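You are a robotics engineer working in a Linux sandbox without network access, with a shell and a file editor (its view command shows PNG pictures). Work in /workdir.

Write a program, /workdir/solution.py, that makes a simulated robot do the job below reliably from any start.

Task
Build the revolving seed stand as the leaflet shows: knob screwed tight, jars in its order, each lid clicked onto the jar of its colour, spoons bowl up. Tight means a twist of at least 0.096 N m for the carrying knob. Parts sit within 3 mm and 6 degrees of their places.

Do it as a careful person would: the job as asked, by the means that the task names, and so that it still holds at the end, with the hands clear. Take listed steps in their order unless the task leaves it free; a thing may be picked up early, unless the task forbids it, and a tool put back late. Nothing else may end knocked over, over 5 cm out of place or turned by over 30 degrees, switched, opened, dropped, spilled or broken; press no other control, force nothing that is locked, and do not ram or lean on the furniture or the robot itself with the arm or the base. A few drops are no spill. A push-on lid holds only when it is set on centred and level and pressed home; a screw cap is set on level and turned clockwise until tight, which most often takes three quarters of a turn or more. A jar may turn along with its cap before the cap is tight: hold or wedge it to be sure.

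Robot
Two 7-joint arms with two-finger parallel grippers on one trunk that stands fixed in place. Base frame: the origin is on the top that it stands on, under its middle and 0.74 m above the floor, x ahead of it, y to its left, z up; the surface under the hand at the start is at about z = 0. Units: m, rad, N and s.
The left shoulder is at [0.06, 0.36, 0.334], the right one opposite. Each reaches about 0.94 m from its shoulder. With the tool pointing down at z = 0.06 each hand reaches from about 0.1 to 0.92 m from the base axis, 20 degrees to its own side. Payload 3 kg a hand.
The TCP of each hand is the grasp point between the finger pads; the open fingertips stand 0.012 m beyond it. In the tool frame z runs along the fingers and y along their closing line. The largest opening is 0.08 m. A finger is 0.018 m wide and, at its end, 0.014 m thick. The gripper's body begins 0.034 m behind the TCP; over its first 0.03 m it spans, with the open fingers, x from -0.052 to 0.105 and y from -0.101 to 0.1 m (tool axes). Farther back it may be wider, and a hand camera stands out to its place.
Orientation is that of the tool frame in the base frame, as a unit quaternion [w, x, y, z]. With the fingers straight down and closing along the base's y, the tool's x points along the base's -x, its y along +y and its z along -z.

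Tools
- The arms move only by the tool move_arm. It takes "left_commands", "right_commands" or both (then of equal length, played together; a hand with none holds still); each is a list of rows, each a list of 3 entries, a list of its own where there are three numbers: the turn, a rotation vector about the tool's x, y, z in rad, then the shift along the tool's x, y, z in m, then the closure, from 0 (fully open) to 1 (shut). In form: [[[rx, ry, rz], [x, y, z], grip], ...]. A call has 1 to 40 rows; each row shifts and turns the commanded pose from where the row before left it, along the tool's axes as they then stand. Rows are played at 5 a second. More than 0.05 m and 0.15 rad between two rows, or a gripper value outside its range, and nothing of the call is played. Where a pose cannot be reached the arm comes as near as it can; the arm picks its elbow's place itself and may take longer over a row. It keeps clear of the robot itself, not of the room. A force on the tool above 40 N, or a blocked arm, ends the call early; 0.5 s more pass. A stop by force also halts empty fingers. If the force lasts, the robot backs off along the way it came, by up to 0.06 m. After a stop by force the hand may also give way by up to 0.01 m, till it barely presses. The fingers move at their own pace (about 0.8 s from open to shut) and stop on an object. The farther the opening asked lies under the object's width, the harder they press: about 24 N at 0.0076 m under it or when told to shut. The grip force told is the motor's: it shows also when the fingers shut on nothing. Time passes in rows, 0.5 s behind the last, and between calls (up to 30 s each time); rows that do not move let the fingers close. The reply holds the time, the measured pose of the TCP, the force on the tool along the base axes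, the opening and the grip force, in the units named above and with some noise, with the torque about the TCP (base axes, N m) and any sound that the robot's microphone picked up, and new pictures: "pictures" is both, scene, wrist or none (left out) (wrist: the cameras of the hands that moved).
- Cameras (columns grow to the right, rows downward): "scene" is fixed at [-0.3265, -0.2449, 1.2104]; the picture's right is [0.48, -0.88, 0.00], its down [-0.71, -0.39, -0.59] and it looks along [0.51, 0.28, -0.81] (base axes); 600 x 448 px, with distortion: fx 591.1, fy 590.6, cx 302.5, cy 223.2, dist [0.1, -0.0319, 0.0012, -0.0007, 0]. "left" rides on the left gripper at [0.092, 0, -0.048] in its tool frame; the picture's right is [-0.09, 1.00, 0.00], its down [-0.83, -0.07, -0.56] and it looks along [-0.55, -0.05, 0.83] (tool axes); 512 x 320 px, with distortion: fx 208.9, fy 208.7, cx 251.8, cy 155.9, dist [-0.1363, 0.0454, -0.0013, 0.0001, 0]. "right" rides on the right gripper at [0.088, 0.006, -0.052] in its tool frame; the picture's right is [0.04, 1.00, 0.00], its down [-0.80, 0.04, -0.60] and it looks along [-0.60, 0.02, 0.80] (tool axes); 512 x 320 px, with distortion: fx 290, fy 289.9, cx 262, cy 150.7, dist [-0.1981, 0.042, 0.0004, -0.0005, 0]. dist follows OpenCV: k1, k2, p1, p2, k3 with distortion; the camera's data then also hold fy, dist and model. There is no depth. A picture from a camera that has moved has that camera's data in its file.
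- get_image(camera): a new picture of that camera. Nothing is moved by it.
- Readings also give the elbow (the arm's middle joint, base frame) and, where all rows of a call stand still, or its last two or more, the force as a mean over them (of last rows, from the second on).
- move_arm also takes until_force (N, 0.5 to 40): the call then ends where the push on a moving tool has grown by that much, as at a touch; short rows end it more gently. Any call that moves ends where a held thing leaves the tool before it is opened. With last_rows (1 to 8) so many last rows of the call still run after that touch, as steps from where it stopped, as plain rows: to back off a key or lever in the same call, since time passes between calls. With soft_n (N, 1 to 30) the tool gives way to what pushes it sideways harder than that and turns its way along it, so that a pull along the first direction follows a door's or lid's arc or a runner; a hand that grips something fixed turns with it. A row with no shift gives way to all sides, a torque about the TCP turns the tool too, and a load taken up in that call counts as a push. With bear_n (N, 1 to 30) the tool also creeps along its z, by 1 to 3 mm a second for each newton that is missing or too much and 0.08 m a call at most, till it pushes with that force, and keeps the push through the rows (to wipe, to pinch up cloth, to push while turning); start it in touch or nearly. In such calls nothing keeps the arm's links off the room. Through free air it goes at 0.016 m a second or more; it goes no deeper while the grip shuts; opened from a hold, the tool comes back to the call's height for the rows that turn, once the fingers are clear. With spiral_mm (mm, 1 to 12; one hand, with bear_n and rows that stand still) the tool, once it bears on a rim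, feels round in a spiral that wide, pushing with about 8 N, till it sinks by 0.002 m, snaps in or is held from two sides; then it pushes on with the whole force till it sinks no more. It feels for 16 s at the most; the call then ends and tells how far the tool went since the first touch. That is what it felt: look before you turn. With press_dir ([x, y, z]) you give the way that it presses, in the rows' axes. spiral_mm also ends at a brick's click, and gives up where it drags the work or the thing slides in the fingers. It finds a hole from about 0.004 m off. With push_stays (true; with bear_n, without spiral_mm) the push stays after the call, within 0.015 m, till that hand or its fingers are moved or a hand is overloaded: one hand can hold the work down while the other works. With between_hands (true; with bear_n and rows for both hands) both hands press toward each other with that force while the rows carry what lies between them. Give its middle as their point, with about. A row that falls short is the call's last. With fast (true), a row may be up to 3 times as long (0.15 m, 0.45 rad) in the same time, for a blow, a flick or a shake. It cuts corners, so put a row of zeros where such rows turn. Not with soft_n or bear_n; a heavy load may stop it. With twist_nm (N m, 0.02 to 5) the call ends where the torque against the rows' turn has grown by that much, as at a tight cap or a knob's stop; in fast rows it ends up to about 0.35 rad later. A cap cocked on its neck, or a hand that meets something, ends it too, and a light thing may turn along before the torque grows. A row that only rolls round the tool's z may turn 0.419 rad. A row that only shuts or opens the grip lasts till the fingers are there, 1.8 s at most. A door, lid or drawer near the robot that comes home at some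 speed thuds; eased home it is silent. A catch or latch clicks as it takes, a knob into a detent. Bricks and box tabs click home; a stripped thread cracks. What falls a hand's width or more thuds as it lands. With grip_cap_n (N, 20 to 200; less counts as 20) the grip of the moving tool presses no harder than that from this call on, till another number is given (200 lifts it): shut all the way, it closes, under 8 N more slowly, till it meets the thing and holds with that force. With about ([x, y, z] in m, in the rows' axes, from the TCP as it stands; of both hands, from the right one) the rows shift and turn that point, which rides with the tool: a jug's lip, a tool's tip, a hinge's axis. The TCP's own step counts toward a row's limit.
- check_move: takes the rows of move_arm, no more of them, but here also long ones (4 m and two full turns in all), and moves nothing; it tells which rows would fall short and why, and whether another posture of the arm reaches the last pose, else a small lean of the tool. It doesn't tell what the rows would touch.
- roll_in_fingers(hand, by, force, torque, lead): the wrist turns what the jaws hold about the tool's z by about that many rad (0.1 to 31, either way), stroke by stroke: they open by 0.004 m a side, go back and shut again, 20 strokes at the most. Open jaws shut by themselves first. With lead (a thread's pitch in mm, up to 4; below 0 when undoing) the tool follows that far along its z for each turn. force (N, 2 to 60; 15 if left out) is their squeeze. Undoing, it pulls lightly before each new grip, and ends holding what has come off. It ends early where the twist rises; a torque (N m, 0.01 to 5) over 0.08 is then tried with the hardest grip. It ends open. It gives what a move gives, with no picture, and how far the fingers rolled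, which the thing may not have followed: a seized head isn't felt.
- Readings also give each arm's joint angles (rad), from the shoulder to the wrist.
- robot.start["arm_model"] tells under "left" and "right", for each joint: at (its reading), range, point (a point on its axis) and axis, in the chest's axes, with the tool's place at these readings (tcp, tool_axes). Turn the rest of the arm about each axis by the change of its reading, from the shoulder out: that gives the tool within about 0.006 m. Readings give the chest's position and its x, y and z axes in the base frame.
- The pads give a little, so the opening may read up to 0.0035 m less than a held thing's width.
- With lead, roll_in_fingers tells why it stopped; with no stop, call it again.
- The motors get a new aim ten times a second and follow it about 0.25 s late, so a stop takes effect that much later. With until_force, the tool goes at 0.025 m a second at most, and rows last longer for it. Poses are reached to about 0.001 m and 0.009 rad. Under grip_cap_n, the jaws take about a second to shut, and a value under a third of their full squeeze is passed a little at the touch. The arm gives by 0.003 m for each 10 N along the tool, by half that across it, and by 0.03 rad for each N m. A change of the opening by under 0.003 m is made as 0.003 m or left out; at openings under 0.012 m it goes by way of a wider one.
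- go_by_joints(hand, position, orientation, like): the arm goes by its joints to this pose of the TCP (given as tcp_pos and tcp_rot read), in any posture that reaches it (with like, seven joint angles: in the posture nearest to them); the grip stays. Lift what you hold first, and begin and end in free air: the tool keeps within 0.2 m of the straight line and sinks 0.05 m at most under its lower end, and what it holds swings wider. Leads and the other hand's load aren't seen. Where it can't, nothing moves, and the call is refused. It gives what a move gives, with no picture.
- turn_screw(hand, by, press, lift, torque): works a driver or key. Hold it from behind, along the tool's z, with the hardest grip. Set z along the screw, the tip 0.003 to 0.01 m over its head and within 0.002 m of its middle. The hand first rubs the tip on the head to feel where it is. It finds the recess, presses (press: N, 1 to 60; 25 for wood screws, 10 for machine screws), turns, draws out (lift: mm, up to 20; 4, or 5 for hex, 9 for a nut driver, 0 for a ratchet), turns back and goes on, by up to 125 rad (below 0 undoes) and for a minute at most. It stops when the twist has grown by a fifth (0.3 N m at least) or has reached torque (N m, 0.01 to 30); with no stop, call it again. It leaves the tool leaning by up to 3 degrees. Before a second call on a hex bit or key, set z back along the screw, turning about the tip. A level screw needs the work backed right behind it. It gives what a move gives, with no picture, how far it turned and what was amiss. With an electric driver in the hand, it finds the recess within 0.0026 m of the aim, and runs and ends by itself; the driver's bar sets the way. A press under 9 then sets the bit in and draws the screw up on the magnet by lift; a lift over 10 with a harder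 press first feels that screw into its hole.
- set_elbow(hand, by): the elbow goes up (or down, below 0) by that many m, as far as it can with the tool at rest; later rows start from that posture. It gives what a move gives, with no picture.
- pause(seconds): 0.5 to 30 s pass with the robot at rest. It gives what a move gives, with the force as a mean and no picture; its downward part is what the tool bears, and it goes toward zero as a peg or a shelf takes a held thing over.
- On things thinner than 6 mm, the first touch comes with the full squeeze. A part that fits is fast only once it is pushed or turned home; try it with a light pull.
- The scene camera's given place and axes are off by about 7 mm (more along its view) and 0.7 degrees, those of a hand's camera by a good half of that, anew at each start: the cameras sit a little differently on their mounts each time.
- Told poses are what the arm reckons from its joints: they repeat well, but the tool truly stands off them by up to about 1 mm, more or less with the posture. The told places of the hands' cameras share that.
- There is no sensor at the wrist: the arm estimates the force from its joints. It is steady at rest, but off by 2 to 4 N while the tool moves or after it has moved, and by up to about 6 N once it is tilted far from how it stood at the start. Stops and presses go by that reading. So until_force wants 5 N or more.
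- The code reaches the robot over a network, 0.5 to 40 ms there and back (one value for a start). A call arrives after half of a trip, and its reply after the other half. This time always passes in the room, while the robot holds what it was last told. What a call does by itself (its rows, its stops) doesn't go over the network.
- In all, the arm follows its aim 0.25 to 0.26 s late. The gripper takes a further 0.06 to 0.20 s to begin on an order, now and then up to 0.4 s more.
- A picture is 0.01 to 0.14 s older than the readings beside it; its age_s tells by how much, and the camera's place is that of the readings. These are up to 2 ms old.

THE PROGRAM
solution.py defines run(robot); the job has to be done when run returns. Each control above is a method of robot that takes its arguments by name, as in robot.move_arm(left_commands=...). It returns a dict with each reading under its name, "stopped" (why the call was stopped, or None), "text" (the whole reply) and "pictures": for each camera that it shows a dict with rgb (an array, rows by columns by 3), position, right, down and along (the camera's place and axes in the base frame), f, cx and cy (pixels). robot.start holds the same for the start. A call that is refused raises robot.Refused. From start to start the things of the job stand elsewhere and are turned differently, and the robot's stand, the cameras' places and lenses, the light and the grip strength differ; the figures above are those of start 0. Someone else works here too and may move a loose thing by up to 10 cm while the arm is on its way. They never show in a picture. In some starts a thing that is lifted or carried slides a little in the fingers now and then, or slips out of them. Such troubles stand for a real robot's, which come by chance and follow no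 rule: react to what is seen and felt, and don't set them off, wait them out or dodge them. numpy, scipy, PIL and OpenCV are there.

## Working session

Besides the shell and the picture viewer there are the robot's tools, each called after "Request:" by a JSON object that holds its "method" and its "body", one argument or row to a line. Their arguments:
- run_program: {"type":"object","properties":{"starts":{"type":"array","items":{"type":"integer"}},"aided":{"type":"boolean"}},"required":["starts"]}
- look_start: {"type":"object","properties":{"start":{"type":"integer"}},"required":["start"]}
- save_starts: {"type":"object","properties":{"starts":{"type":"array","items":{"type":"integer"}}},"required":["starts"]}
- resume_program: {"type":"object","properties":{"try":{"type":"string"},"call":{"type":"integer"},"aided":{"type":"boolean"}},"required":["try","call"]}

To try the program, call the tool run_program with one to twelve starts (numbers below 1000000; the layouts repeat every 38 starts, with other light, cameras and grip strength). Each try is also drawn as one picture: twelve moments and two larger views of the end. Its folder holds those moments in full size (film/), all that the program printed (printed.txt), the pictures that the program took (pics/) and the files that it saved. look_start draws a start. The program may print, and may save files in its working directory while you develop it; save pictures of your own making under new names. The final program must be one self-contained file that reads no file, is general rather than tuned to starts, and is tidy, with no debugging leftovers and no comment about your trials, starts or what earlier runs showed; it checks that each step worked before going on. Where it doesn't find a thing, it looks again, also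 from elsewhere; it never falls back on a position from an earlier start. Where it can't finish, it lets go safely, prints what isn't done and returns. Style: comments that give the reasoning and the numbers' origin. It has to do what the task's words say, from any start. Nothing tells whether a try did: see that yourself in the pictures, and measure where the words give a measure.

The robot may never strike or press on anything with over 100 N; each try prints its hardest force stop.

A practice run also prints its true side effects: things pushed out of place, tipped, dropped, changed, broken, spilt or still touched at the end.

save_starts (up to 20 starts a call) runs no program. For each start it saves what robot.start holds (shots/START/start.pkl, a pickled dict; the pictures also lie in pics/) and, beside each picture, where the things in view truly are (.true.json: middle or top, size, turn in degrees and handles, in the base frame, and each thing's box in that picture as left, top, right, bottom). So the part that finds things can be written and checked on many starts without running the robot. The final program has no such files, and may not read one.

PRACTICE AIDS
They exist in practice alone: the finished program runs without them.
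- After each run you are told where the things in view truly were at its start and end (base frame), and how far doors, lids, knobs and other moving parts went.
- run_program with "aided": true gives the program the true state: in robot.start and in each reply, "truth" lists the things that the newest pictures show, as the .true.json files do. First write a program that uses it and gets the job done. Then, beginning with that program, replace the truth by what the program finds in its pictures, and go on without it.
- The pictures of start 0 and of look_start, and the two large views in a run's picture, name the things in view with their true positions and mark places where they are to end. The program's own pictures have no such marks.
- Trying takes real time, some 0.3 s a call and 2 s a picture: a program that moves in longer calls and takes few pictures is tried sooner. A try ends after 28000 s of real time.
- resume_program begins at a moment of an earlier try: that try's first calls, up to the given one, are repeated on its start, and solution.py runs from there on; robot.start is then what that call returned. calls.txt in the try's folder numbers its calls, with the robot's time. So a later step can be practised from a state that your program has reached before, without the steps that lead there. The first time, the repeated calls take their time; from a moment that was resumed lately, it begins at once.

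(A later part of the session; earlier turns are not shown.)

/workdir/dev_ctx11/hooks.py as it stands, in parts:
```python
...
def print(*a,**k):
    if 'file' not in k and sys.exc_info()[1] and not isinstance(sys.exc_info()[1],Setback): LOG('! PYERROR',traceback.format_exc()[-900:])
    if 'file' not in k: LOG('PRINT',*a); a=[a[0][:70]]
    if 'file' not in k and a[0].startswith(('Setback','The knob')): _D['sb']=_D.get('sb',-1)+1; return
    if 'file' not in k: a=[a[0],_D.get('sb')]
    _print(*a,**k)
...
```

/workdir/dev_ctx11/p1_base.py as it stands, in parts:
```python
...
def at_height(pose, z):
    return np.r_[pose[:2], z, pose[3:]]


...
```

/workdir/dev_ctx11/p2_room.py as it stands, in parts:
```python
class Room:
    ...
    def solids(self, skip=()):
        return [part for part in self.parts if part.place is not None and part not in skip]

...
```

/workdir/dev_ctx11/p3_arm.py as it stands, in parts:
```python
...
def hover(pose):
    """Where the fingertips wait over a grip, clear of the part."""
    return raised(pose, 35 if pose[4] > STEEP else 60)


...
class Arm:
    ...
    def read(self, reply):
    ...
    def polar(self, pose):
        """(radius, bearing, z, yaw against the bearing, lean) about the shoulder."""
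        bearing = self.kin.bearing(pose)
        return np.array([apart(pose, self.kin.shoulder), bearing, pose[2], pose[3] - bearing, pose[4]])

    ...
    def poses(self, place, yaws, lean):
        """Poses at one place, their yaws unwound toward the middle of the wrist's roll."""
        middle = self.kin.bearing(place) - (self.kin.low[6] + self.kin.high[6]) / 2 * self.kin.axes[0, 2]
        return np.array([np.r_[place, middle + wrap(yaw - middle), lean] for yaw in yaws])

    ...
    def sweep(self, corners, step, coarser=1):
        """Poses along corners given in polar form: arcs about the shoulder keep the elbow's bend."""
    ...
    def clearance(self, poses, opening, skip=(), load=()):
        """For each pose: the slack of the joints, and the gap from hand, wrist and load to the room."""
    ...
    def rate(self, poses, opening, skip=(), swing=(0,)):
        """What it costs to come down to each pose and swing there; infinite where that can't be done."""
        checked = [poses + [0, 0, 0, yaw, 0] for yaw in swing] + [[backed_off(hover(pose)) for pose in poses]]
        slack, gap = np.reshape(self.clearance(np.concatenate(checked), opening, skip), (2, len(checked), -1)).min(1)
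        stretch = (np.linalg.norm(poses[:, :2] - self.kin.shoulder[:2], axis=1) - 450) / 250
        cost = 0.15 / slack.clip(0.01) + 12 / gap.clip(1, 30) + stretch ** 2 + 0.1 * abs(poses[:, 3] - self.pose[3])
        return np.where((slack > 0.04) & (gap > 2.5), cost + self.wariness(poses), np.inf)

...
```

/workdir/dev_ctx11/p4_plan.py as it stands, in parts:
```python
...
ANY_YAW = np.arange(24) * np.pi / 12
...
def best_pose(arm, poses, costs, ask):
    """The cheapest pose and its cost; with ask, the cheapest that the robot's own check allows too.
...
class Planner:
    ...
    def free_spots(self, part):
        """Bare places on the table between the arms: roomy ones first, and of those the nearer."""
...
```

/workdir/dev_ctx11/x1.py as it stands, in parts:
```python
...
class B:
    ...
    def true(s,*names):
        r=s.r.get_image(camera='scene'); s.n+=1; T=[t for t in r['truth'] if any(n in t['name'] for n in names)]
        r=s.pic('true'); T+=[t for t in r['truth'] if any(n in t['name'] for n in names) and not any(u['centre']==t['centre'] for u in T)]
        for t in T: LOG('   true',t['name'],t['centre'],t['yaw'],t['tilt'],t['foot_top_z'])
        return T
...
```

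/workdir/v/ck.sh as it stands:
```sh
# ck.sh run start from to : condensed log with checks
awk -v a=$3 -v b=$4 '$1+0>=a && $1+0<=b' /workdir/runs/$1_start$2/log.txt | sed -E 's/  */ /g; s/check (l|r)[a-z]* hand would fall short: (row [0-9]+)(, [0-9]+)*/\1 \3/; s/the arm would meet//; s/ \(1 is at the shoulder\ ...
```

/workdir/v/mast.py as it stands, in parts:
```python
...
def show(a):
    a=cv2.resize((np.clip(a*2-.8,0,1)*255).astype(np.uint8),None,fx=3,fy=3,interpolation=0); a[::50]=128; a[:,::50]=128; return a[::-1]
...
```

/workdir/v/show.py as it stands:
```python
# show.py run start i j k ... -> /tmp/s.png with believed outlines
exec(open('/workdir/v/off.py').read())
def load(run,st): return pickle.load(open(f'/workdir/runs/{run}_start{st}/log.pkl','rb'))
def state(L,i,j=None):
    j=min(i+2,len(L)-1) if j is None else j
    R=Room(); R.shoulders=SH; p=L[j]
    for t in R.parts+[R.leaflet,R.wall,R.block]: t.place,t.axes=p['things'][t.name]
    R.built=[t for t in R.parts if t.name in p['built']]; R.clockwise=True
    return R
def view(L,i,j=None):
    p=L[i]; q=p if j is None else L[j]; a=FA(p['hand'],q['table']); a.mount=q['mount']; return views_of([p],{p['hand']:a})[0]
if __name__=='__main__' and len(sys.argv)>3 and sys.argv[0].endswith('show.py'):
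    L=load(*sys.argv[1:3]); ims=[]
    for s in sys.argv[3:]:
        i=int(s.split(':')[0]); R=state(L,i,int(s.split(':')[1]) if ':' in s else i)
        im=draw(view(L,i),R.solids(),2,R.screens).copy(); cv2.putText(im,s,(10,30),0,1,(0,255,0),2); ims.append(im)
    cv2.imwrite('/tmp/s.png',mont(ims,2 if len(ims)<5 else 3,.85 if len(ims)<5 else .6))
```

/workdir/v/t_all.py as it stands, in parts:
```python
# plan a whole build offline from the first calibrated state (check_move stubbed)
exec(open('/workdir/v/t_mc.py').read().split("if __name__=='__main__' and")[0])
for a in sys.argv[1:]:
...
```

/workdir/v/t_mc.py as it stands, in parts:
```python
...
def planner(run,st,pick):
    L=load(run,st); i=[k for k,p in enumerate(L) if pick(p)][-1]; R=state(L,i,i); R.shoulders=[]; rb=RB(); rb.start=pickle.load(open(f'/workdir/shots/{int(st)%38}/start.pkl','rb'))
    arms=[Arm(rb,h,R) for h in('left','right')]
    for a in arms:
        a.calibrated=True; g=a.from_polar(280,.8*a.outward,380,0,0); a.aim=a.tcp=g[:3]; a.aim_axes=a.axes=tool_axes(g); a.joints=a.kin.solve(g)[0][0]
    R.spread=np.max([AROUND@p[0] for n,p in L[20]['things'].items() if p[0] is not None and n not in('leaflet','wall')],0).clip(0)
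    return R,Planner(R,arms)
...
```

```bash
cd /workdir; cat dev/p2_room.py
```

```text
class Room:
    """What stands where."""

    def __init__(self):
        self.shoulders = []
        self.foot, self.bearing, self.dish, self.sleeve, self.plate, self.knob = self.column = [
            Thing("foot", FOOT), Thing("bearing", BEARING), Thing("dish", DISH),
            Thing("sleeve", SLEEVE), Thing("plate", PLATE), Thing("knob", KNOB, axes=turn([0, np.pi / 2, 0]))]
        self.jars = [Thing(name + " jar", JARS[name]) for name in COLOURS]
        self.lids = [Thing(name + " lid", LIDS[name]) for name in COLOURS]
        self.spoons = [Thing(f"spoon {number}", SPOON) for number in (1, 2, 3)]
        self.parts = self.column + self.jars + self.lids + self.spoons  # in the leaflet's order
        self.leaflet, self.wall = Thing("leaflet", LEAFLET), Thing("wall", WALL)
        self.block = Thing("spoon block", BLOCK)
        self.spread = np.zeros(len(AROUND))  # how far out parts have lain, in each direction
        self.built = []
        self.clockwise = None  # whether green, pink and yellow follow each other so, from above

    @property
    def next_part(self):
        return next((part for part in self.parts if part not in self.built), None)

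    def solids(self, skip=()):
        return [part for part in self.parts if part.place is not None and part not in skip]

    @property
    def screens(self):
        """All that may hide an outline."""
        return self.solids() + [self.block] * (self.block.place is not None)

    def gap(self, points, skip=(), wary=True, allowance=0):
        """The distance from each point to the nearest thing, the table apart.

        Wary: more than a hand's reach beyond where the parts lie, other people's things may stand.
        The allowance is added for the robot's own parts, which it also keeps clear of by itself.
        """
        x, y, z = np.moveaxis(points, -1, 0)

        def outside(*excesses):
            return np.sqrt(sum(np.maximum(excess, 0) ** 2 for excess in excesses))

        # The camera mast's foot, bracket and post, and the arms' bases.
        gaps = [outside(np.hypot(x, y) - 50, z - 70), outside(abs(x + 20) - 90, abs(y) - 25, abs(z - 95) - 25),
                outside(np.hypot(x + 0.23 * (z - 100), y) - 18)]
        gaps += [outside(np.hypot(x - x.clip(shoulder[0] - back, shoulder[0]), y - shoulder[1]) - radius, z - top)
                 for shoulder in self.shoulders for radius, top, back in ((86, 60, 75), (76, 150, 75), (76, 400, 0))]
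        gaps = [np.min(gaps, axis=0) + allowance]
        if wary:
            gaps.append(outside(125 - (points @ AROUND.T - self.spread).max(-1), z - 125))
        if self.wall.place is not None:
            gaps.append(outside(-self.wall.local(points)[..., 0]))
        if self.leaflet.place is not None:
            ahead, left, _ = np.moveaxis(self.leaflet.local(points), -1, 0)
            gaps.append(outside(0.5 * (z - 44) - 0.866 * ahead - 5, abs(left - 125) - 218, z - 270))
        if self.block.place is not None:
            along, across, _ = np.moveaxis(abs(self.block.local(points)), -1, 0)
            gaps += [outside(along - 77, across - 27, z - 7), outside(along - 72, across - 15, z - 32)]
        for thing in self.solids(skip):
            ahead, left, up = np.moveaxis(thing.local(points), -1, 0)
            under = 0 if thing.upright else -up  # the hand comes from above, so never under a thing
            out = np.hypot(ahead, left)
            gaps += [outside(inner - out, out - outer, up - top, under) for inner, outer, top in thing.shape.bulk]
        return np.min(gaps, axis=0)

    # -- the stand ----------------------------------------------------------------------------

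    def spoke(self, part):
        """The direction from the spindle to the place of a jar, lid or spoon."""
        slot = (self.parts.index(part) - len(self.column)) % 3
        return self.plate.yaw + (-1 if self.clockwise else 1) * THIRDS[slot] + np.pi * (part in self.spoons)

    def seat(self, part):
        """Where a part's origin is to end."""
        if part in self.column:
            place = self.foot.along(SPINDLE_TOP)
        elif part in self.lids:
            place = self.jars[self.lids.index(part)].along(58)
        else:
            ring = HOLE_RING if part in self.jars else SOCKET_RING
            place = self.plate.place + ring * heading(self.spoke(part))
        return at_height(place, part.handling.home)

    def is_started(self, part):
        """Whether it is on the spindle, in its hole or on its jar, if perhaps not all the way."""
        return (part is self.next_part and part.place is not None and apart(part.place, self.seat(part)) < 6
                and 10 < part.place[2] < part.handling.entry - 1.5)

    def is_home(self, part):
        """Within the task's 3 mm, counted from the foot, which shares the pictures' error. The seat centres it."""
        return part.place[2] - self.foot.place[2] < part.handling.home + 3 and part.tilt < np.radians(7)

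    def see_on_seat(self, part, views):
        """Seek a part at home, and anywhere up to its seat's mouth; True if it is there.

        A spoon's stem fits at any height, so the higher place has to fit clearly better to count.
        """
        handling, found = part.handling, []
        others = [thing for thing in self.screens if thing is not part]
        for top, doubt in ((2, 0), (handling.entry - handling.home + 2, 0.2 if part.shape is SPOON else 0.03)):
            trial = replace(part, place=self.seat(part), axes=turn(part.yaw * UP))
            search([trial], views, level_grid((0, 0), 4.5, 1.5)[:, :, None] + np.outer(np.arange(-2, top, 1.5), UP),
                   either_way(part.shape.period / 2, 0.07), others)
            fit([[trial]], views, ON_ITS_WAY, others)
            found.append((search([trial], views, others=others) - doubt, trial))
        agreement, trial = max(found, key=lambda sighting: sighting[0])
        # Round steel parts are much alike, and so are a hole's rim and a jar's band, but for their colour.
        if (agreement < SEEN + 0.1 * (part in self.column) or trial.place[2] < handling.home - 4
                or part in self.jars + self.lids and colour_match(trial, views) < 0.1):
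            return False
        part.become(trial)
        return True

    def see_stand(self, views, reach=12):
        """Bring the stand up to date as a whole, then its plate and jars, which have play."""
        stand = [part for part in self.parts if part in self.built or self.is_started(part)]
        for part in stand[1:len(self.column)]:
            part.place = at_height(self.seat(part), part.place[2])
        search(stand, views, level_grid((0, 0), reach, 2), others=self.screens)
        if self.plate in stand:
            search(stand, views, turns=either_way(THIRDS[1] / 2, 0.035), others=self.screens)
            # After a third of a turn the outline is the same; the jars' colours tell which third it is.
            third = max(map(turn, np.outer(THIRDS, UP)), key=lambda rotation: sum(
                colour_match(replace(part).move(0, rotation, self.foot.place), views)
                for part in stand if part in self.jars + self.lids) + 0.05 * np.trace(rotation))
            for part in stand:
                part.move(0, third, self.foot.place)
        fit([stand], views, ON_STAND, self.screens)
        if self.plate in stand:
            fit([[self.plate]], views, IN_SEAT, self.screens, reaches=(2, 1.5))
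        jars = [[jar] + [lid] * (lid in self.built) for jar, lid in zip(self.jars, self.lids) if jar in self.built]
        if jars:
            fit(jars, views, IN_SEAT, self.screens, reaches=(3, 2, 1.5))
        for spoon in set(self.spoons) & set(self.built):
            spoon.place, spoon.axes = self.seat(spoon), turn(spoon.yaw * UP)
        return search(stand, views, others=self.screens)

    # -- finding ------------------------------------------------------------------------------

    def find_stand(self, views):
        """The stand, where it was or else within reach of a push; and whether the next part is on it."""
        part, before = self.next_part, [replace(thing) for thing in self.built]
        if part is not None and (part.held_at is None or not self.see_on_seat(part, views)):
            part.place = None
        if self.see_stand(views) < SEEN + 0.1 and self.see_stand(views, reach=110) < SEEN:
            for thing, was in zip(self.built, before):
                thing.become(was)
            if self.built != [self.foot]:
                raise Setback("the stand wasn't found")
            self.built.clear()

    def find_leaflet(self, views):
        """The leaflet, by its three lids side by side; their order; and the wall behind it."""
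        chart = np.prod([blurred(colour_map(views, colour, 44), 16) for colour in PRINTED], axis=0)
        tries = [replace(self.leaflet, place=place) for place in peaks(chart, 3, 50)]
        scores = [search([leaflet], views, level_grid((0, 0), 24, 4), either_way(0.9, 0.02)) for leaflet in tries]
        if max(scores, default=0) < SEEN:
            raise Setback("the leaflet wasn't found")
        self.leaflet = leaflet = tries[np.argmax(scores)]
        fit([[leaflet]], views, ON_TABLE)
        # The lids are drawn 21.5 mm from the middle; each colour's direction is its weighted mean.
        ring = leaflet.place + (21.5 * AROUND[:, :2] @ SHEET + 44 * UP) @ leaflet.axes.T
        green, pink, yellow = (
            unit(sum(sample(view.likeness(colour, 0.5), view.project(ring))[:, 0] for view in views) @ AROUND)
            for colour in PRINTED)
        self.clockwise = np.cross(pink - green, yellow - green)[2] < 0
        # The leaflet's prop ends 170 mm behind it. Without a clear edge, the wall is taken to be there.
        self.wall.become(replace(leaflet, place=leaflet.place + leaflet.axes @ [170, 125, 0]))
        wall, away = replace(self.wall), leaflet.axes[:, 0]
        if search([wall], views, np.outer(np.arange(-20, 200, 3), away), either_way(0.35, 0.007)) > 0.2:
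            self.wall = wall

    def on_the_table(self, thing, views, zone, tilt, lift, along):
        """Poses in which a thing may rest in this way: by colour, then by outline at the likeliest places."""
        shape, lying = thing.shape, 0 < tilt < np.pi
        z, radius = lift + along * np.cos(tilt), shape.patch[1]
        chart = colour_map(views, shape.colour, z, shape.leeway)
        if lying or shape in (KNOB, SPOON):
            chart = blobs(chart, radius)
        else:
            chart = blurred(chart, radius / 2) * ring_map(views, z, radius)
        level = z if shape is SPOON else 0  # at which nothing else can be where it is
        skip = [thing, *self.built[1:]] if level < 20 else [thing]  # the stand's dish overhangs its foot
        chart *= zone & (self.gap(TABLE + level * UP, skip, wary=False) > 0.4 * radius)
        turns = either_way(np.pi / 2 if lying else shape.period / 2, min(8 / max(radius, along * lying), 0.3))
        shifts = level_grid((0, 0), max(12, radius * lying), 2)  # a lying part's colour may peak at either end
        for place, yaw in itertools.product(peaks(chart, 4, radius + 10, 0.02), (0, np.pi)[:1 + lying]):
            if near := [view for view in views if view.shows(place + z * UP)]:
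                axes = turn(yaw * UP) @ turn([0, tilt, 0])
                trial = replace(thing, place=at_height(place - along * axes[:, 2], lift), axes=axes)
                search([trial], near, shifts, turns, pivot=place)
                fit([[trial]], near, freedom_of(trial), reaches=(3, 2))
                if self.gap(at_height(trial.along(along), level), skip, wary=False) > 0:
                    yield trial

    def on_other_things(self, thing, views, zone):
        """Poses in which a thing may lie propped, within 150 mm of where it fell."""
        shape, heights = thing.shape, np.arange(5, 130, 10)
        if shape is SPOON:  # brass is much like the yellow of a lid and of its seeds
            brassy = {*self.spoons, self.jars[2], self.lids[2]} & set(self.solids([thing]))
            views = [view.without(brassy) for view in views]
        zone = zone & (np.linalg.norm((TABLE - thing.held_at)[..., :2], axis=2) < 150)
        charts = np.zeros((len(heights), *zone.shape))
        for chart, z in zip(charts, heights):
            gap = self.gap(TABLE[zone] + z * UP, [thing], wary=False)
            colour = blobs(colour_map(views, shape.colour, z, shape.leeway), shape.patch[1])
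            chart[zone] = colour[zone] * (gap > 0) * (gap < max(shape.patch) + 10)
        centres = [at_height(place, heights[charts[:, (TABLE == place).all(2)].argmax()])
                   for place in peaks(charts.max(0), 3, shape.patch[1] + 10, 0.02)]
        for centre in centres + [at_height(thing.held_at, 40)] * (shape.colour is STEEL):  # steel has little colour
            near = [view for view in views if view.shows(centre)]
            for trial in slanted_fits(thing, near, centre) if len(near) > 1 else ():
                if thing in self.lids and not faces_right(trial, near):
                    trial.move(0, turn(np.pi * trial.axes[:, 1]), trial.middle)
                touches = self.gap(trial.surface, [thing], wary=False).min() < 3 + 0.35 * shape.radius
                if trial.propped and touches and trial.surface[:, 2].min() > -5:
                    yield trial

    def sightings(self, thing, views, trials):
        """Those trial poses that the pictures bear out, with scores. A propped one has more freedom, so counts less."""
        for trial in trials:
            agreement = search([trial], views, others=[other for other in self.screens if other is not thing])
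            match = colour_match(trial, views) if thing not in self.lids or faces_right(trial, views) else 0
            if agreement > SEEN and match > 0.1:
                yield agreement * np.sqrt(match) * (0.85 if trial.propped else 1), trial

    def find(self, thing, views, zone=True):
        """Seek a loose thing in a zone of the table; on its other faces too, if it has tumbled or doesn't show."""
        found = []
        for rest in thing.rests:
            found += self.sightings(thing, views, self.on_the_table(thing, views, zone, *rest))
            if found and not thing.tumbled:
                break
            thing.tumbled = True
        if thing.tumbled and thing.held_at is not None:
            found += self.sightings(thing, views, self.on_other_things(thing, views, zone))
        thing.place = None
        if found:
            thing.become(max(found, key=lambda sighting: sighting[0])[1])

    def find_all(self, views, arms=()):
        """Find every loose part. The plain ones come first: they rule out places for the others,
        and with arms they serve to set those arms' cameras right for the fine ones."""
        def find_each(things):
            for thing in things:
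                if thing.place is None:
                    self.find(thing, views)

        for part in self.parts:
            if part in self.solids(self.built) and not self.is_started(part):
                part.place, part.tumbled = None, part.tumbled or part.propped
        find_each([*self.lids, *self.jars, self.foot])
        if arms:
            fit([[thing] for thing in self.solids(self.built[1:]) + [self.leaflet]], views, ON_TABLE, self.screens,
                arms, reaches=(8, 6, 4, 3, 2))
        find_each([self.plate, self.dish, *self.spoons])
        standing = [spoon.place for spoon in self.solids(self.built) if spoon in self.spoons and spoon.upright]
        if len(standing) == 3:
            a, b = max(itertools.combinations(standing, 2), key=lambda pair: apart(*pair))
            self.block.place = at_height((a + b) / 2, 0)
            self.block.axes = turn(np.arctan2(*(b - a)[1::-1]) * UP)
        find_each([self.knob, self.sleeve, self.bearing])
        self.spread = np.max([self.spread] + [AROUND @ part.middle for part in self.solids()], axis=0)
```

```bash
cd /workdir; sh v/ck.sh 052 66 745 800 | cut -c1-150 | head -70
```

```text
 745 956.4 . l 1 [ 179.7 -253. 51.7] F [-1. 2. -2.] M 0.2 w 59.2 0.0 
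 746 957.2 . l 1 [ 179.7 -253. 51.7] F [-1. 2. -2.] M 0.2 w 59.2 0.1 
 747 958.8 . l 1 [ 180.1 -252.4 51.8] F [-1. 2. -2.] M 0.25 w 40.8 24.1 
 748 960.2 . l 6 [ 179.2 -252.4 81. ] F [-1. 1. -2.] M 0.17 w 14.4 0.0 stopped in row 6 (left hand): the held thing left the tool; the commanded pose 
 748 960.2 ! advance the green jar slipped out of the fingers score 0.54 green jar[ 179.5 -252.4 0. ]t0.0 err[ 0.5 -0.4 1.4]T0
 748 960.2 PRINT Setback: the green jar slipped out of the fingers.
 749 961.3 . l 1 [ 179.2 -252.3 81. ] F [-1. 0. -2.] M 0.04 w 50.0 0.1 
 750 963.0 . l 6 [ 178.8 -251.7 141.3] F [-1. 1. -2.] M 0.09 w 50.0 0.1 
 751 964.1 . l 3 [ 179.1 -252.3 174.8] F [-1. 1. -1.] M 0.11 w 50.0 0.0 
 752 964.1 l , 5 (row 2:  the other arm; short by 0.024 0.0 A
 753 964.1 l , 5 (row 2:  the other arm; short by 0.024 0.0 A
 754 964.1 l , 5 (row 2:  the other arm; short by 0.024 0.0 A
 756 970.8 . l 30 [160.6 98.9 374.4] F [-0. 1. 1.] M 0.14 w 20.0 0.1 
 757 970.8 . pic 77
 759 972.4 . l 5 [291.2 202. 374.6] F [-1. 0. 0.] M 0.17 w 20.0 0.1 
 760 972.4 . pic 78
 762 974.1 . l 6 [339.2 374.3 375.4] F [-2. -0. -0.] M 0.11 w 20.0 0.0 
 763 974.1 . pic 79
 765 976.3 . l 8 [282.4 190.1 374.8] F [ 0. 1. -0.] M 0.19 w 20.0 0.1 
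 766 976.3 . pic 80
 768 978.9 . l 10 [305.6 494.1 375.6] F [-1. 1. 1.] M 0.18 w 20.0 0.1 
 769 978.9 . pic 81
 771 980.4 . l 5 [254.4 560.6 374.8] F [ 0. 1. -1.] M 0.2 w 20.0 0.1 
 773 984.4 . r 17 [159.2 -99.7 374.7] F [-0. 2. 1.] M 0.13 w 20.4 0.0 
 774 984.4 . pic 82
 776 986.1 . r 6 [ 290.4 -201.8 375.4] F [-2. 2. 0.] M 0.0 w 20.4 0.2 
 777 986.1 . pic 83
 779 987.5 . r 4 [ 282.6 -190.6 375. ] F [-1. 2. 0.] M 0.12 w 20.4 0.0 
 780 987.5 . pic 84
 780 987.5 < see_on_seat False 0.55 green jar[340.7 72.3 13.7]t2.4 err[159.4 323.3 15.7]T0
 780 987.5 < see_stand 0.63 foot[316.8 105.7 1.6]t0.0 err[-0.2 -1.3 3.1]T0 plate yaw -52.6 t0.4 [ 0.06 0.01 58.15]
 780 987.5 < sight green jar [(0.34, [181, -253, 31], 0)]
 780 987.5 < find_all spoon 2[277. -94.9 7.9]t0.7 err[-4.5 -2.3 1.9]T5
 782 1011.6 . r 12 [ 256.3 -561.1 375.6] F [-1. 2. 1.] M 0.01 w 20.4 0.0 
 783 1011.6 l , 34 (row 21:  the other arm; short by 0.011 0.017 NO
 784 1011.6 l , 34 (row 21:  the other arm; short by 0.011 0.017 NO
 785 1011.6 l , 34 (row 21:  the other arm; short by 0.007 0.017 NO
 786 1011.6 l , 34 (row 21:  the other arm; short by 0.007 0.017 NO
 787 1011.6 l , 34 (row 22:  the other arm; short by 0.029 0.0 NO
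 788 1011.6 l , 34 (row 22:  the other arm; short by 0.029 0.0 NO
 789 1011.6 l , 34 (row 22:  the other arm; short by 0.026 0.0 NO
 790 1011.6 l , 34 (row 22:  the other arm; short by 0.026 0.0 NO
 791 1011.6 l , 34 (row 22:  the other arm; short by 0.027 0.0 NO
 792 1011.6 l , 34 (row 22:  the other arm; short by 0.027 0.0 NO
 793 1011.6 l , 34 (row 21:  the other arm; short by 0.004 0.017 NO
 794 1011.6 l , 34 (row 21:  the other arm; short by 0.004 0.017 NO
 795 1011.6 l , 34 (row 21:  the other arm; short by 0.01 0.0 A
 796 1011.6 l , 40 (row 27:  the other arm; short by 0.008 0.017 A
 797 1011.6 l , 34 (row 23:  the other arm; short by 0.008 0.017 A
 798 1011.6 l , 32 (row 28:  the other arm; short by 0.046 0.07 A
 799 1011.6 l , 34 (row 21:  the other arm; short by 0.01 0.0 A
 800 1011.6 l , 40 (row 27:  the other arm; short by 0.008 0.017 A
```

```bash
cd /workdir; sed -n 1,40p v/t_mc.py | cut -c1-220; sh v/ck.sh 052 66 783 875 | awk '{print $3}' | sort | uniq -c
```

```text
# Monte Carlo: can a lying spoon be recovered?
exec(open('/workdir/v/show.py').read().split("if __name__")[0]); exec(compile(open('/workdir/dev/p4_plan.py').read(),'/workdir/dev/p4_plan.py','exec'))
class RB:
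    def check_move(s,**k): return {'text':'ok'}
def planner(run,st,pick):
    L=load(run,st); i=[k for k,p in enumerate(L) if pick(p)][-1]; R=state(L,i,i); R.shoulders=[]; rb=RB(); rb.start=pickle.load(open(f'/workdir/shots/{int(st)%38}/start.pkl','rb'))
    arms=[Arm(rb,h,R) for h in('left','right')]
    for a in arms:
        a.calibrated=True; g=a.from_polar(280,.8*a.outward,380,0,0); a.aim=a.tcp=g[:3]; a.aim_axes=a.axes=tool_axes(g); a.joints=a.kin.solve(g)[0][0]
    R.spread=np.max([AROUND@p[0] for n,p in L[20]['things'].items() if p[0] is not None and n not in('leaflet','wall')],0).clip(0)
    return R,Planner(R,arms)
def solve(R,P,t,steps=7):
    o=[]
    for _ in range(steps):
        w=next(P.ways(t),None)
        if w is None: return o+['FAIL']
        o.append(('S' if w.to_seat else 'M' if w.part in R.built else 'r' if w.width else 'd')+f'{w.pick[4]:.1f}'+('' if w.part is t else w.part.name))
        if w.to_seat: return o
        if w.part in R.built:
            for b in R.built: b.move(w.drop[:3]-w.pick[:3],np.eye(3),0)
        else: w.part.become(w.carried(w.drop).come_to_rest())
    return o+['LONG']
if __name__=='__main__' and sys.argv[0].endswith('t_mc.py'):
  for a in sys.argv[2:]:
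    run,st,k=(a+'_14').split('_')[:3]; k=int(k); rng=np.random.default_rng(int(st)); R,P=planner(run,st,lambda p:len(p['built'])==k); t=R.parts[k]; src=R.block.place if k>11 else R.foot.place; n=0; out=[]; t0=time.time()
    while n<int(sys.argv[1]):
        for b,w in zip(R.built,was): b.become(w)
        c=src+rng.random()*(R.foot.place-src)+rng.normal(0,45 if k>11 else 100,3); t.axes=turn(rng.random()*6.28*UP)@turn([0,np.pi/2 if t not in R.lids else rng.choice([0,0,np.pi,np.pi/2]),0]); t.place=c-t.shape.height/2
        if R.gap(t.surface,[t]+R.built[1:]*(k>8),wary=False).min()<=0: continue
        n+=1; d=apart(t.middle,R.foot.place); b=R.block.local(t.middle)[:2].round(); lf=R.leaflet.local(t.middle)[0]; o=solve(R,P,t)
        out.append(''.join(x[0] for x in o) if o[-1][0]=='S' else f'[{n} {" ".join(o)} d{d:.0f} b{b} l{lf:.0f}]')
    print(a,f'{time.time()-t0:.0f}s',*out,flush=True)
      1 !
      1 >
      1 PRINT
     92 l
```

```bash
cd /workdir; cat > v/t_cal.py <<'E'
exec(open('/workdir/v/t_mc.py').read().split("if __name__=='__main__' and")[0])
R,P=planner('052','66',lambda p:p['n']<=782)
sp=P.free_spots(replace(R.sleeve,place=R.foot.place)); print(np.round(sp)[:, :2].tolist() if sp else sp)
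for t in R.solids(): print(t.name,t.place.round(),round(t.tilt,2),end='; ')
print(R.block.place, R.leaflet.place)
a=P.arms[1]
for s in sp: print(a.rate(a.poses(at_height(s,12),ANY_YAW,0),20).min().round(1),end=' ')
E
OMP_NUM_THREADS=1 python3 v/t_cal.py
```

```text
[[363.0, -57.0], [381.0, 312.0], [432.0, 288.0], [396.0, -33.0], [474.0, 81.0], [489.0, 135.0], [420.0, 327.0], [429.0, 3.0], [456.0, 42.0], [381.0, 354.0], [465.0, 312.0], [309.0, -156.0], [441.0, 249.0], [324.0, -42.0]]
foot [317. 107.   2.] 0.0; bearing [317. 107.  18.] 0.0; dish [317. 107.  28.] 0.0; sleeve [317. 107.  45.] 0.0; plate [317. 107.  60.] 0.0; knob [317. 107.  80.] 0.0; pink jar [200. -30.  -0.] 0.0; yellow jar [ -1. 184.  -0.] 0.0; green lid [160. 144.   0.] 0.0; pink lid [517. 209.   0.] 0.0; yellow lid [  83. -128.    0.] 0.0; spoon 1 [ 249. -131.    8.] 0.01; spoon 2 [277. -96.   8.] 0.01; spoon 3 [ 181. -108.    3.] 1.57; [ 254.45 -120.14    0.  ] [ 420.55 -117.61    0.02]
4.5 2.1 2.1 4.7 3.3 1.7 2.4 inf inf 2.5 2.5 inf 1.9 5.6 
```

View /workdir/runs/052_start66/film.png

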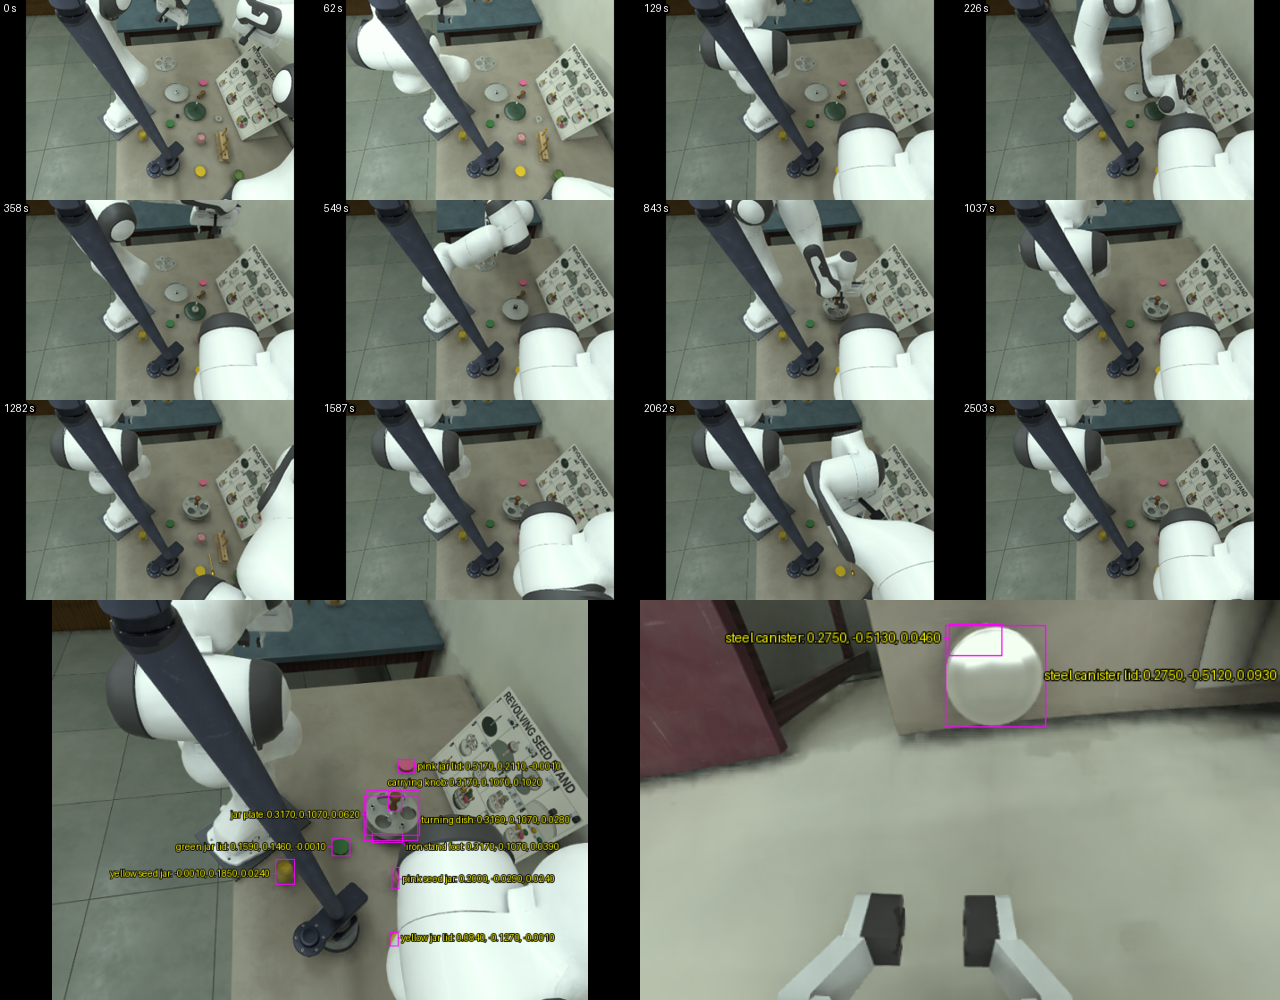

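```bash
cd /workdir; cat > v/t_cal.py <<'E'
exec(open('/workdir/v/t_mc.py').read().split("if __name__=='__main__' and")[0])
R,P=planner('052','66',lambda p:p['n']<=880)
sp=P.free_spots(replace(R.sleeve,place=R.foot.place)); print(np.round(sp)[:, :2].tolist() if sp else sp)
for t in R.solids(): print(t.name,t.place.round(),round(t.tilt,2),end='; ')
print(R.block.place, R.leaflet.place)
a=P.arms[1]; a.opening=20
for s in sp:
    poses=a.poses(at_height(s,12),ANY_YAW,0); c=a.rate(poses,20)
    print(c.min().round(1), round(best_pose(a,poses,c,True)[0],1),end='; ')
E
OMP_NUM_THREADS=1 python3 v/t_cal.py; grep -n "calibrate" runs/052_start66/log.txt | head -5 | cut -c1-150; sed -n 1,30p v/show.py | cut -c1-200
```

```text
[[360.0, -57.0], [378.0, 315.0], [438.0, 288.0], [393.0, -33.0], [417.0, 324.0], [474.0, 78.0], [492.0, 138.0], [423.0, -6.0], [456.0, 42.0], [387.0, 354.0], [471.0, 312.0], [309.0, -156.0], [399.0, 279.0], [321.0, -42.0]]
foot [319. 108.   2.] 0.0; bearing [317. 106.  18.] 0.0; dish [317. 106.  28.] 0.0; sleeve [317. 106.  45.] 0.0; plate [317. 106.  60.] 0.01; knob [317. 106.  79.] 0.0; green jar [ 181. -253.    0.] 0.0; pink jar [199. -29.  -0.] 0.0; yellow jar [ -2. 185.  -0.] 0.0; green lid [160. 145.  -0.] 0.0; pink lid [521. 208.  -0.] 0.0; yellow lid [  82. -127.   -0.] 0.0; spoon 1 [ 248. -131.    8.] 0.01; spoon 2 [277. -95.   8.] 0.01; spoon 3 [ 181. -108.    3.] 1.58; [ 254.45 -120.14    0.  ] [ 420.59 -117.24    0.02]
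4.6 inf; 2.1 inf; 2.1 inf; 4.5 inf; 2.4 inf; 4.0 inf; 1.7 inf; inf inf; inf inf; 2.6 inf; 2.6 inf; inf inf; 2.0 inf; 5.8 inf; 39:  63   65.8  > calibrate [ 0.13 -2.35 -5.14  6.1  -0.78 -3.35]
55:  85  122.0  < calibrate ('left', np.float64(-5.6), array([-1.06, -3.2 , -4.74,  2.33, -2.37, -0.4 ]))
741: 875 1011.6   > calibrate [-1.7  -2.49 -3.52 -0.79 -3.91  1.64]
742: 875 1011.6    ! calibrate there is no bare spot at which to feel the table score 0.11 spoon 3[ 272.3 -142.     3.2]t90.5 err[ 13.1 -63.  -54.3]T2
860: 999 1072.0   > calibrate [-2.22 -2.67 -2.75 -1.52 -3.85  2.59]
# show.py run start i j k ... -> /tmp/s.png with believed outlines
exec(open('/workdir/v/off.py').read())
def load(run,st): return pickle.load(open(f'/workdir/runs/{run}_start{st}/log.pkl','rb'))
def state(L,i,j=None):
    j=min(i+2,len(L)-1) if j is None else j
    R=Room(); R.shoulders=SH; p=L[j]
    for t in R.parts+[R.leaflet,R.wall,R.block]: t.place,t.axes=p['things'][t.name]
    R.built=[t for t in R.parts if t.name in p['built']]; R.clockwise=True
    return R
def view(L,i,j=None):
    p=L[i]; q=p if j is None else L[j]; a=FA(p['hand'],q['table']); a.mount=q['mount']; return views_of([p],{p['hand']:a})[0]
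if __name__=='__main__' and len(sys.argv)>3 and sys.argv[0].endswith('show.py'):
    L=load(*sys.argv[1:3]); ims=[]
    for s in sys.argv[3:]:
        i=int(s.split(':')[0]); R=state(L,i,int(s.split(':')[1]) if ':' in s else i)
        im=draw(view(L,i),R.solids(),2,R.screens).copy(); cv2.putText(im,s,(10,30),0,1,(0,255,0),2); ims.append(im)
    cv2.imwrite('/tmp/s.png',mont(ims,2 if len(ims)<5 else 3,.85 if len(ims)<5 else .6))
```

```bash
cd /workdir; cat >> v/t_cal.py <<'E'
print()
s=sp[6]; poses=a.poses(at_height(s,12),ANY_YAW,0); p=poses[a.rate(poses,20).argmin()]; g=hover(p)
st,en=a.polar(a.pose),a.polar(g); print(st.round(2),en.round(2))
sw=a.sweep([st,at_height(en,380),en],40); sl,gp=a.clearance(sw,20,[None],()); print(np.c_[sw,sl,gp].round(2))
print(R.wall.place,R.wall.yaw)
E
OMP_NUM_THREADS=1 python3 v/t_cal.py | tail -n +4
```

```text
[280.   -0.8 380.    0.   -0. ] [659.4    0.86  72.    -1.64   0.  ]
[[ 275.76 -558.35  380.     -0.8    -0.      0.35   20.79]
 [ 296.85 -553.99  380.     -0.8    -0.      0.38    6.63]
 [ 318.11 -547.84  380.     -0.8    -0.      0.41   -5.  ]
 [ 339.41 -539.87  380.     -0.8    -0.      0.43  -15.3 ]
 [ 360.61 -530.06  380.     -0.8    -0.      0.46  -26.25]
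 [ 381.56 -518.4   380.     -0.8    -0.      0.5   -35.87]
 [ 402.12 -504.88  380.     -0.8    -0.      0.53  -44.07]
 [ 422.14 -489.51  380.     -0.8    -0.      0.56  -50.72]
 [ 441.49 -472.31  380.     -0.8    -0.      0.59  -52.  ]
 [ 460.01 -453.31  380.     -0.79   -0.      0.63  -52.  ]
 [ 477.57 -432.56  380.     -0.79   -0.      0.67  -52.  ]
 [ 494.03 -410.1   380.     -0.79   -0.      0.7   -52.  ]
 [ 509.23 -385.99  380.     -0.79   -0.      0.74  -52.  ]
 [ 523.06 -360.3   380.     -0.79   -0.      0.78  -52.  ]
 [ 535.38 -333.12  380.     -0.79   -0.      0.82  -46.32]
 [ 546.06 -304.54  380.     -0.79   -0.      0.86  -37.55]
 [ 554.99 -274.66  380.     -0.79   -0.      0.9   -26.58]
 [ 562.05 -243.58  380.     -0.79   -0.      0.93  -13.41]
 [ 567.14 -211.43  380.     -0.79   -0.      0.93   -1.39]
 [ 570.15 -178.33  380.     -0.79   -0.      0.94   16.23]
 [ 570.99 -144.41  380.     -0.79   -0.      0.89   36.08]
 [ 569.59 -109.82  380.     -0.79   -0.      0.83   58.11]
 [ 565.87  -74.71  380.     -0.79   -0.      0.77   82.32]
 [ 559.76  -39.23  380.     -0.79   -0.      0.72  108.64]
 [ 551.22   -3.53  380.     -0.79   -0.      0.66  137.04]
 [ 540.2    32.21  380.     -0.79   -0.      0.61  165.7 ]
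 [ 526.67   67.82  380.     -0.79   -0.      0.55  188.3 ]
 [ 510.6   103.15  380.     -0.79   -0.      0.49  213.45]
 [ 492.    138.    380.     -0.79    0.      0.44  240.87]
 [ 492.    138.    360.75   -0.79    0.      0.44  224.67]
 [ 492.    138.    341.5    -0.79    0.      0.44  209.43]
 [ 492.    138.    322.25   -0.79    0.      0.44  195.37]
 [ 492.    138.    303.     -0.79    0.      0.44  182.78]
 [ 492.    138.    283.75   -0.79    0.      0.44  171.96]
 [ 492.    138.    264.5    -0.79    0.      0.44  161.99]
 [ 492.    138.    245.25   -0.79    0.      0.44  148.43]
 [ 492.    138.    226.     -0.79    0.      0.44  136.85]
 [ 492.    138.    206.75   -0.79    0.      0.44  125.48]
 [ 492.    138.    187.5    -0.79    0.      0.44  115.89]
 [ 492.    138.    168.25   -0.79    0.      0.44  103.96]
 [ 492.    138.    149.     -0.79    0.      0.44   90.1 ]
 [ 492.    138.    129.75   -0.79    0.      0.44   78.33]
 [ 492.    138.    110.5    -0.79    0.      0.44   69.61]
 [ 492.    138.     91.25   -0.79    0.      0.44   61.76]
 [ 492.    138.     72.     -0.79    0.      0.43   47.22]]
[ 688.33 -140.55   -0.03] -0.6495128703756639
```

```bash
cd /workdir; cat > v/t_x.py <<'E'
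exec(open('/workdir/v/show.py').read().split("if __name__")[0])
L=load('052','66')
for i,p in enumerate(L):
    if i in(12,14,16,20,30,76,85,95,105): print(i,p['n'],[(k,np.round(p['things'][k][0]).tolist() if p['things'][k][0] is not None else None) for k in('spoon 1','spoon 2','spoon 3','spoon block')])
print(L[80].keys())
E
OMP_NUM_THREADS=1 python3 v/t_x.py; python3 - <<'E'
import json,glob
for f in glob.glob('/workdir/shots/28/pics/*.true.json')+glob.glob('/workdir/shots/28/*.true.json'):
    d=json.load(open(f)); d=d if isinstance(d,list) else d.get('things',d)
    for t in d:
        if 'spoon' in str(t.get('name','')): print(f[-20:],t['name'],t.get('middle'))
E
python3 v/show.py 052 66 77:76 78:76 80:76 82:76 83:76 84:76
```

```text
12 73 [('spoon 1', [216.0, -148.0, 8.0]), ('spoon 2', [293.0, -92.0, 8.0]), ('spoon 3', [257.0, -127.0, 8.0]), ('spoon block', [254.0, -120.0, 0.0])]
14 79 [('spoon 1', [216.0, -148.0, 8.0]), ('spoon 2', [293.0, -92.0, 8.0]), ('spoon 3', [257.0, -127.0, 8.0]), ('spoon block', [254.0, -120.0, 0.0])]
16 85 [('spoon 1', [216.0, -148.0, 8.0]), ('spoon 2', [293.0, -92.0, 8.0]), ('spoon 3', [257.0, -127.0, 8.0]), ('spoon block', [254.0, -120.0, 0.0])]
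20 133 [('spoon 1', [216.0, -148.0, 8.0]), ('spoon 2', [293.0, -92.0, 8.0]), ('spoon 3', [257.0, -127.0, 8.0]), ('spoon block', [254.0, -120.0, 0.0])]
30 214 [('spoon 1', [216.0, -148.0, 8.0]), ('spoon 2', [293.0, -92.0, 8.0]), ('spoon 3', [257.0, -127.0, 8.0]), ('spoon block', [254.0, -120.0, 0.0])]
76 740 [('spoon 1', [249.0, -131.0, 8.0]), ('spoon 2', [277.0, -96.0, 8.0]), ('spoon 3', [181.0, -108.0, 3.0]), ('spoon block', [254.0, -120.0, 0.0])]
85 878 [('spoon 1', [248.0, -131.0, 8.0]), ('spoon 2', [277.0, -95.0, 8.0]), ('spoon 3', [181.0, -108.0, 3.0]), ('spoon block', [254.0, -120.0, 0.0])]
95 1005 [('spoon 1', [248.0, -131.0, 8.0]), ('spoon 2', [277.0, -95.0, 8.0]), ('spoon 3', [181.0, -108.0, 3.0]), ('spoon block', [254.0, -120.0, 0.0])]
105 1132 [('spoon 1', [248.0, -131.0, 8.0]), ('spoon 2', [277.0, -96.0, 8.0]), ('spoon 3', [181.0, -107.0, 3.0]), ('spoon block', [254.0, -120.0, 0.0])]
dict_keys(['position', 'right', 'down', 'along', 'f', 'cx', 'cy', 'fy', 'dist', 'model', 'age_s', 'rgb', 'hand', 'tcp', 'axes', 'w', 'truth', 'n', 'mount', 'table', 'load', 'built', 'flags', 'cw', 'spread', 'things'])
/000_scene.true.json seed spoon None
/000_scene.true.json seed spoon None
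/000_scene.true.json seed spoon None
/000_right.true.json seed spoon None
/000_right.true.json seed spoon None
/000_right.true.json seed spoon None
s/000_left.true.json seed spoon None
s/000_left.true.json seed spoon None
s/000_left.true.json seed spoon None
```

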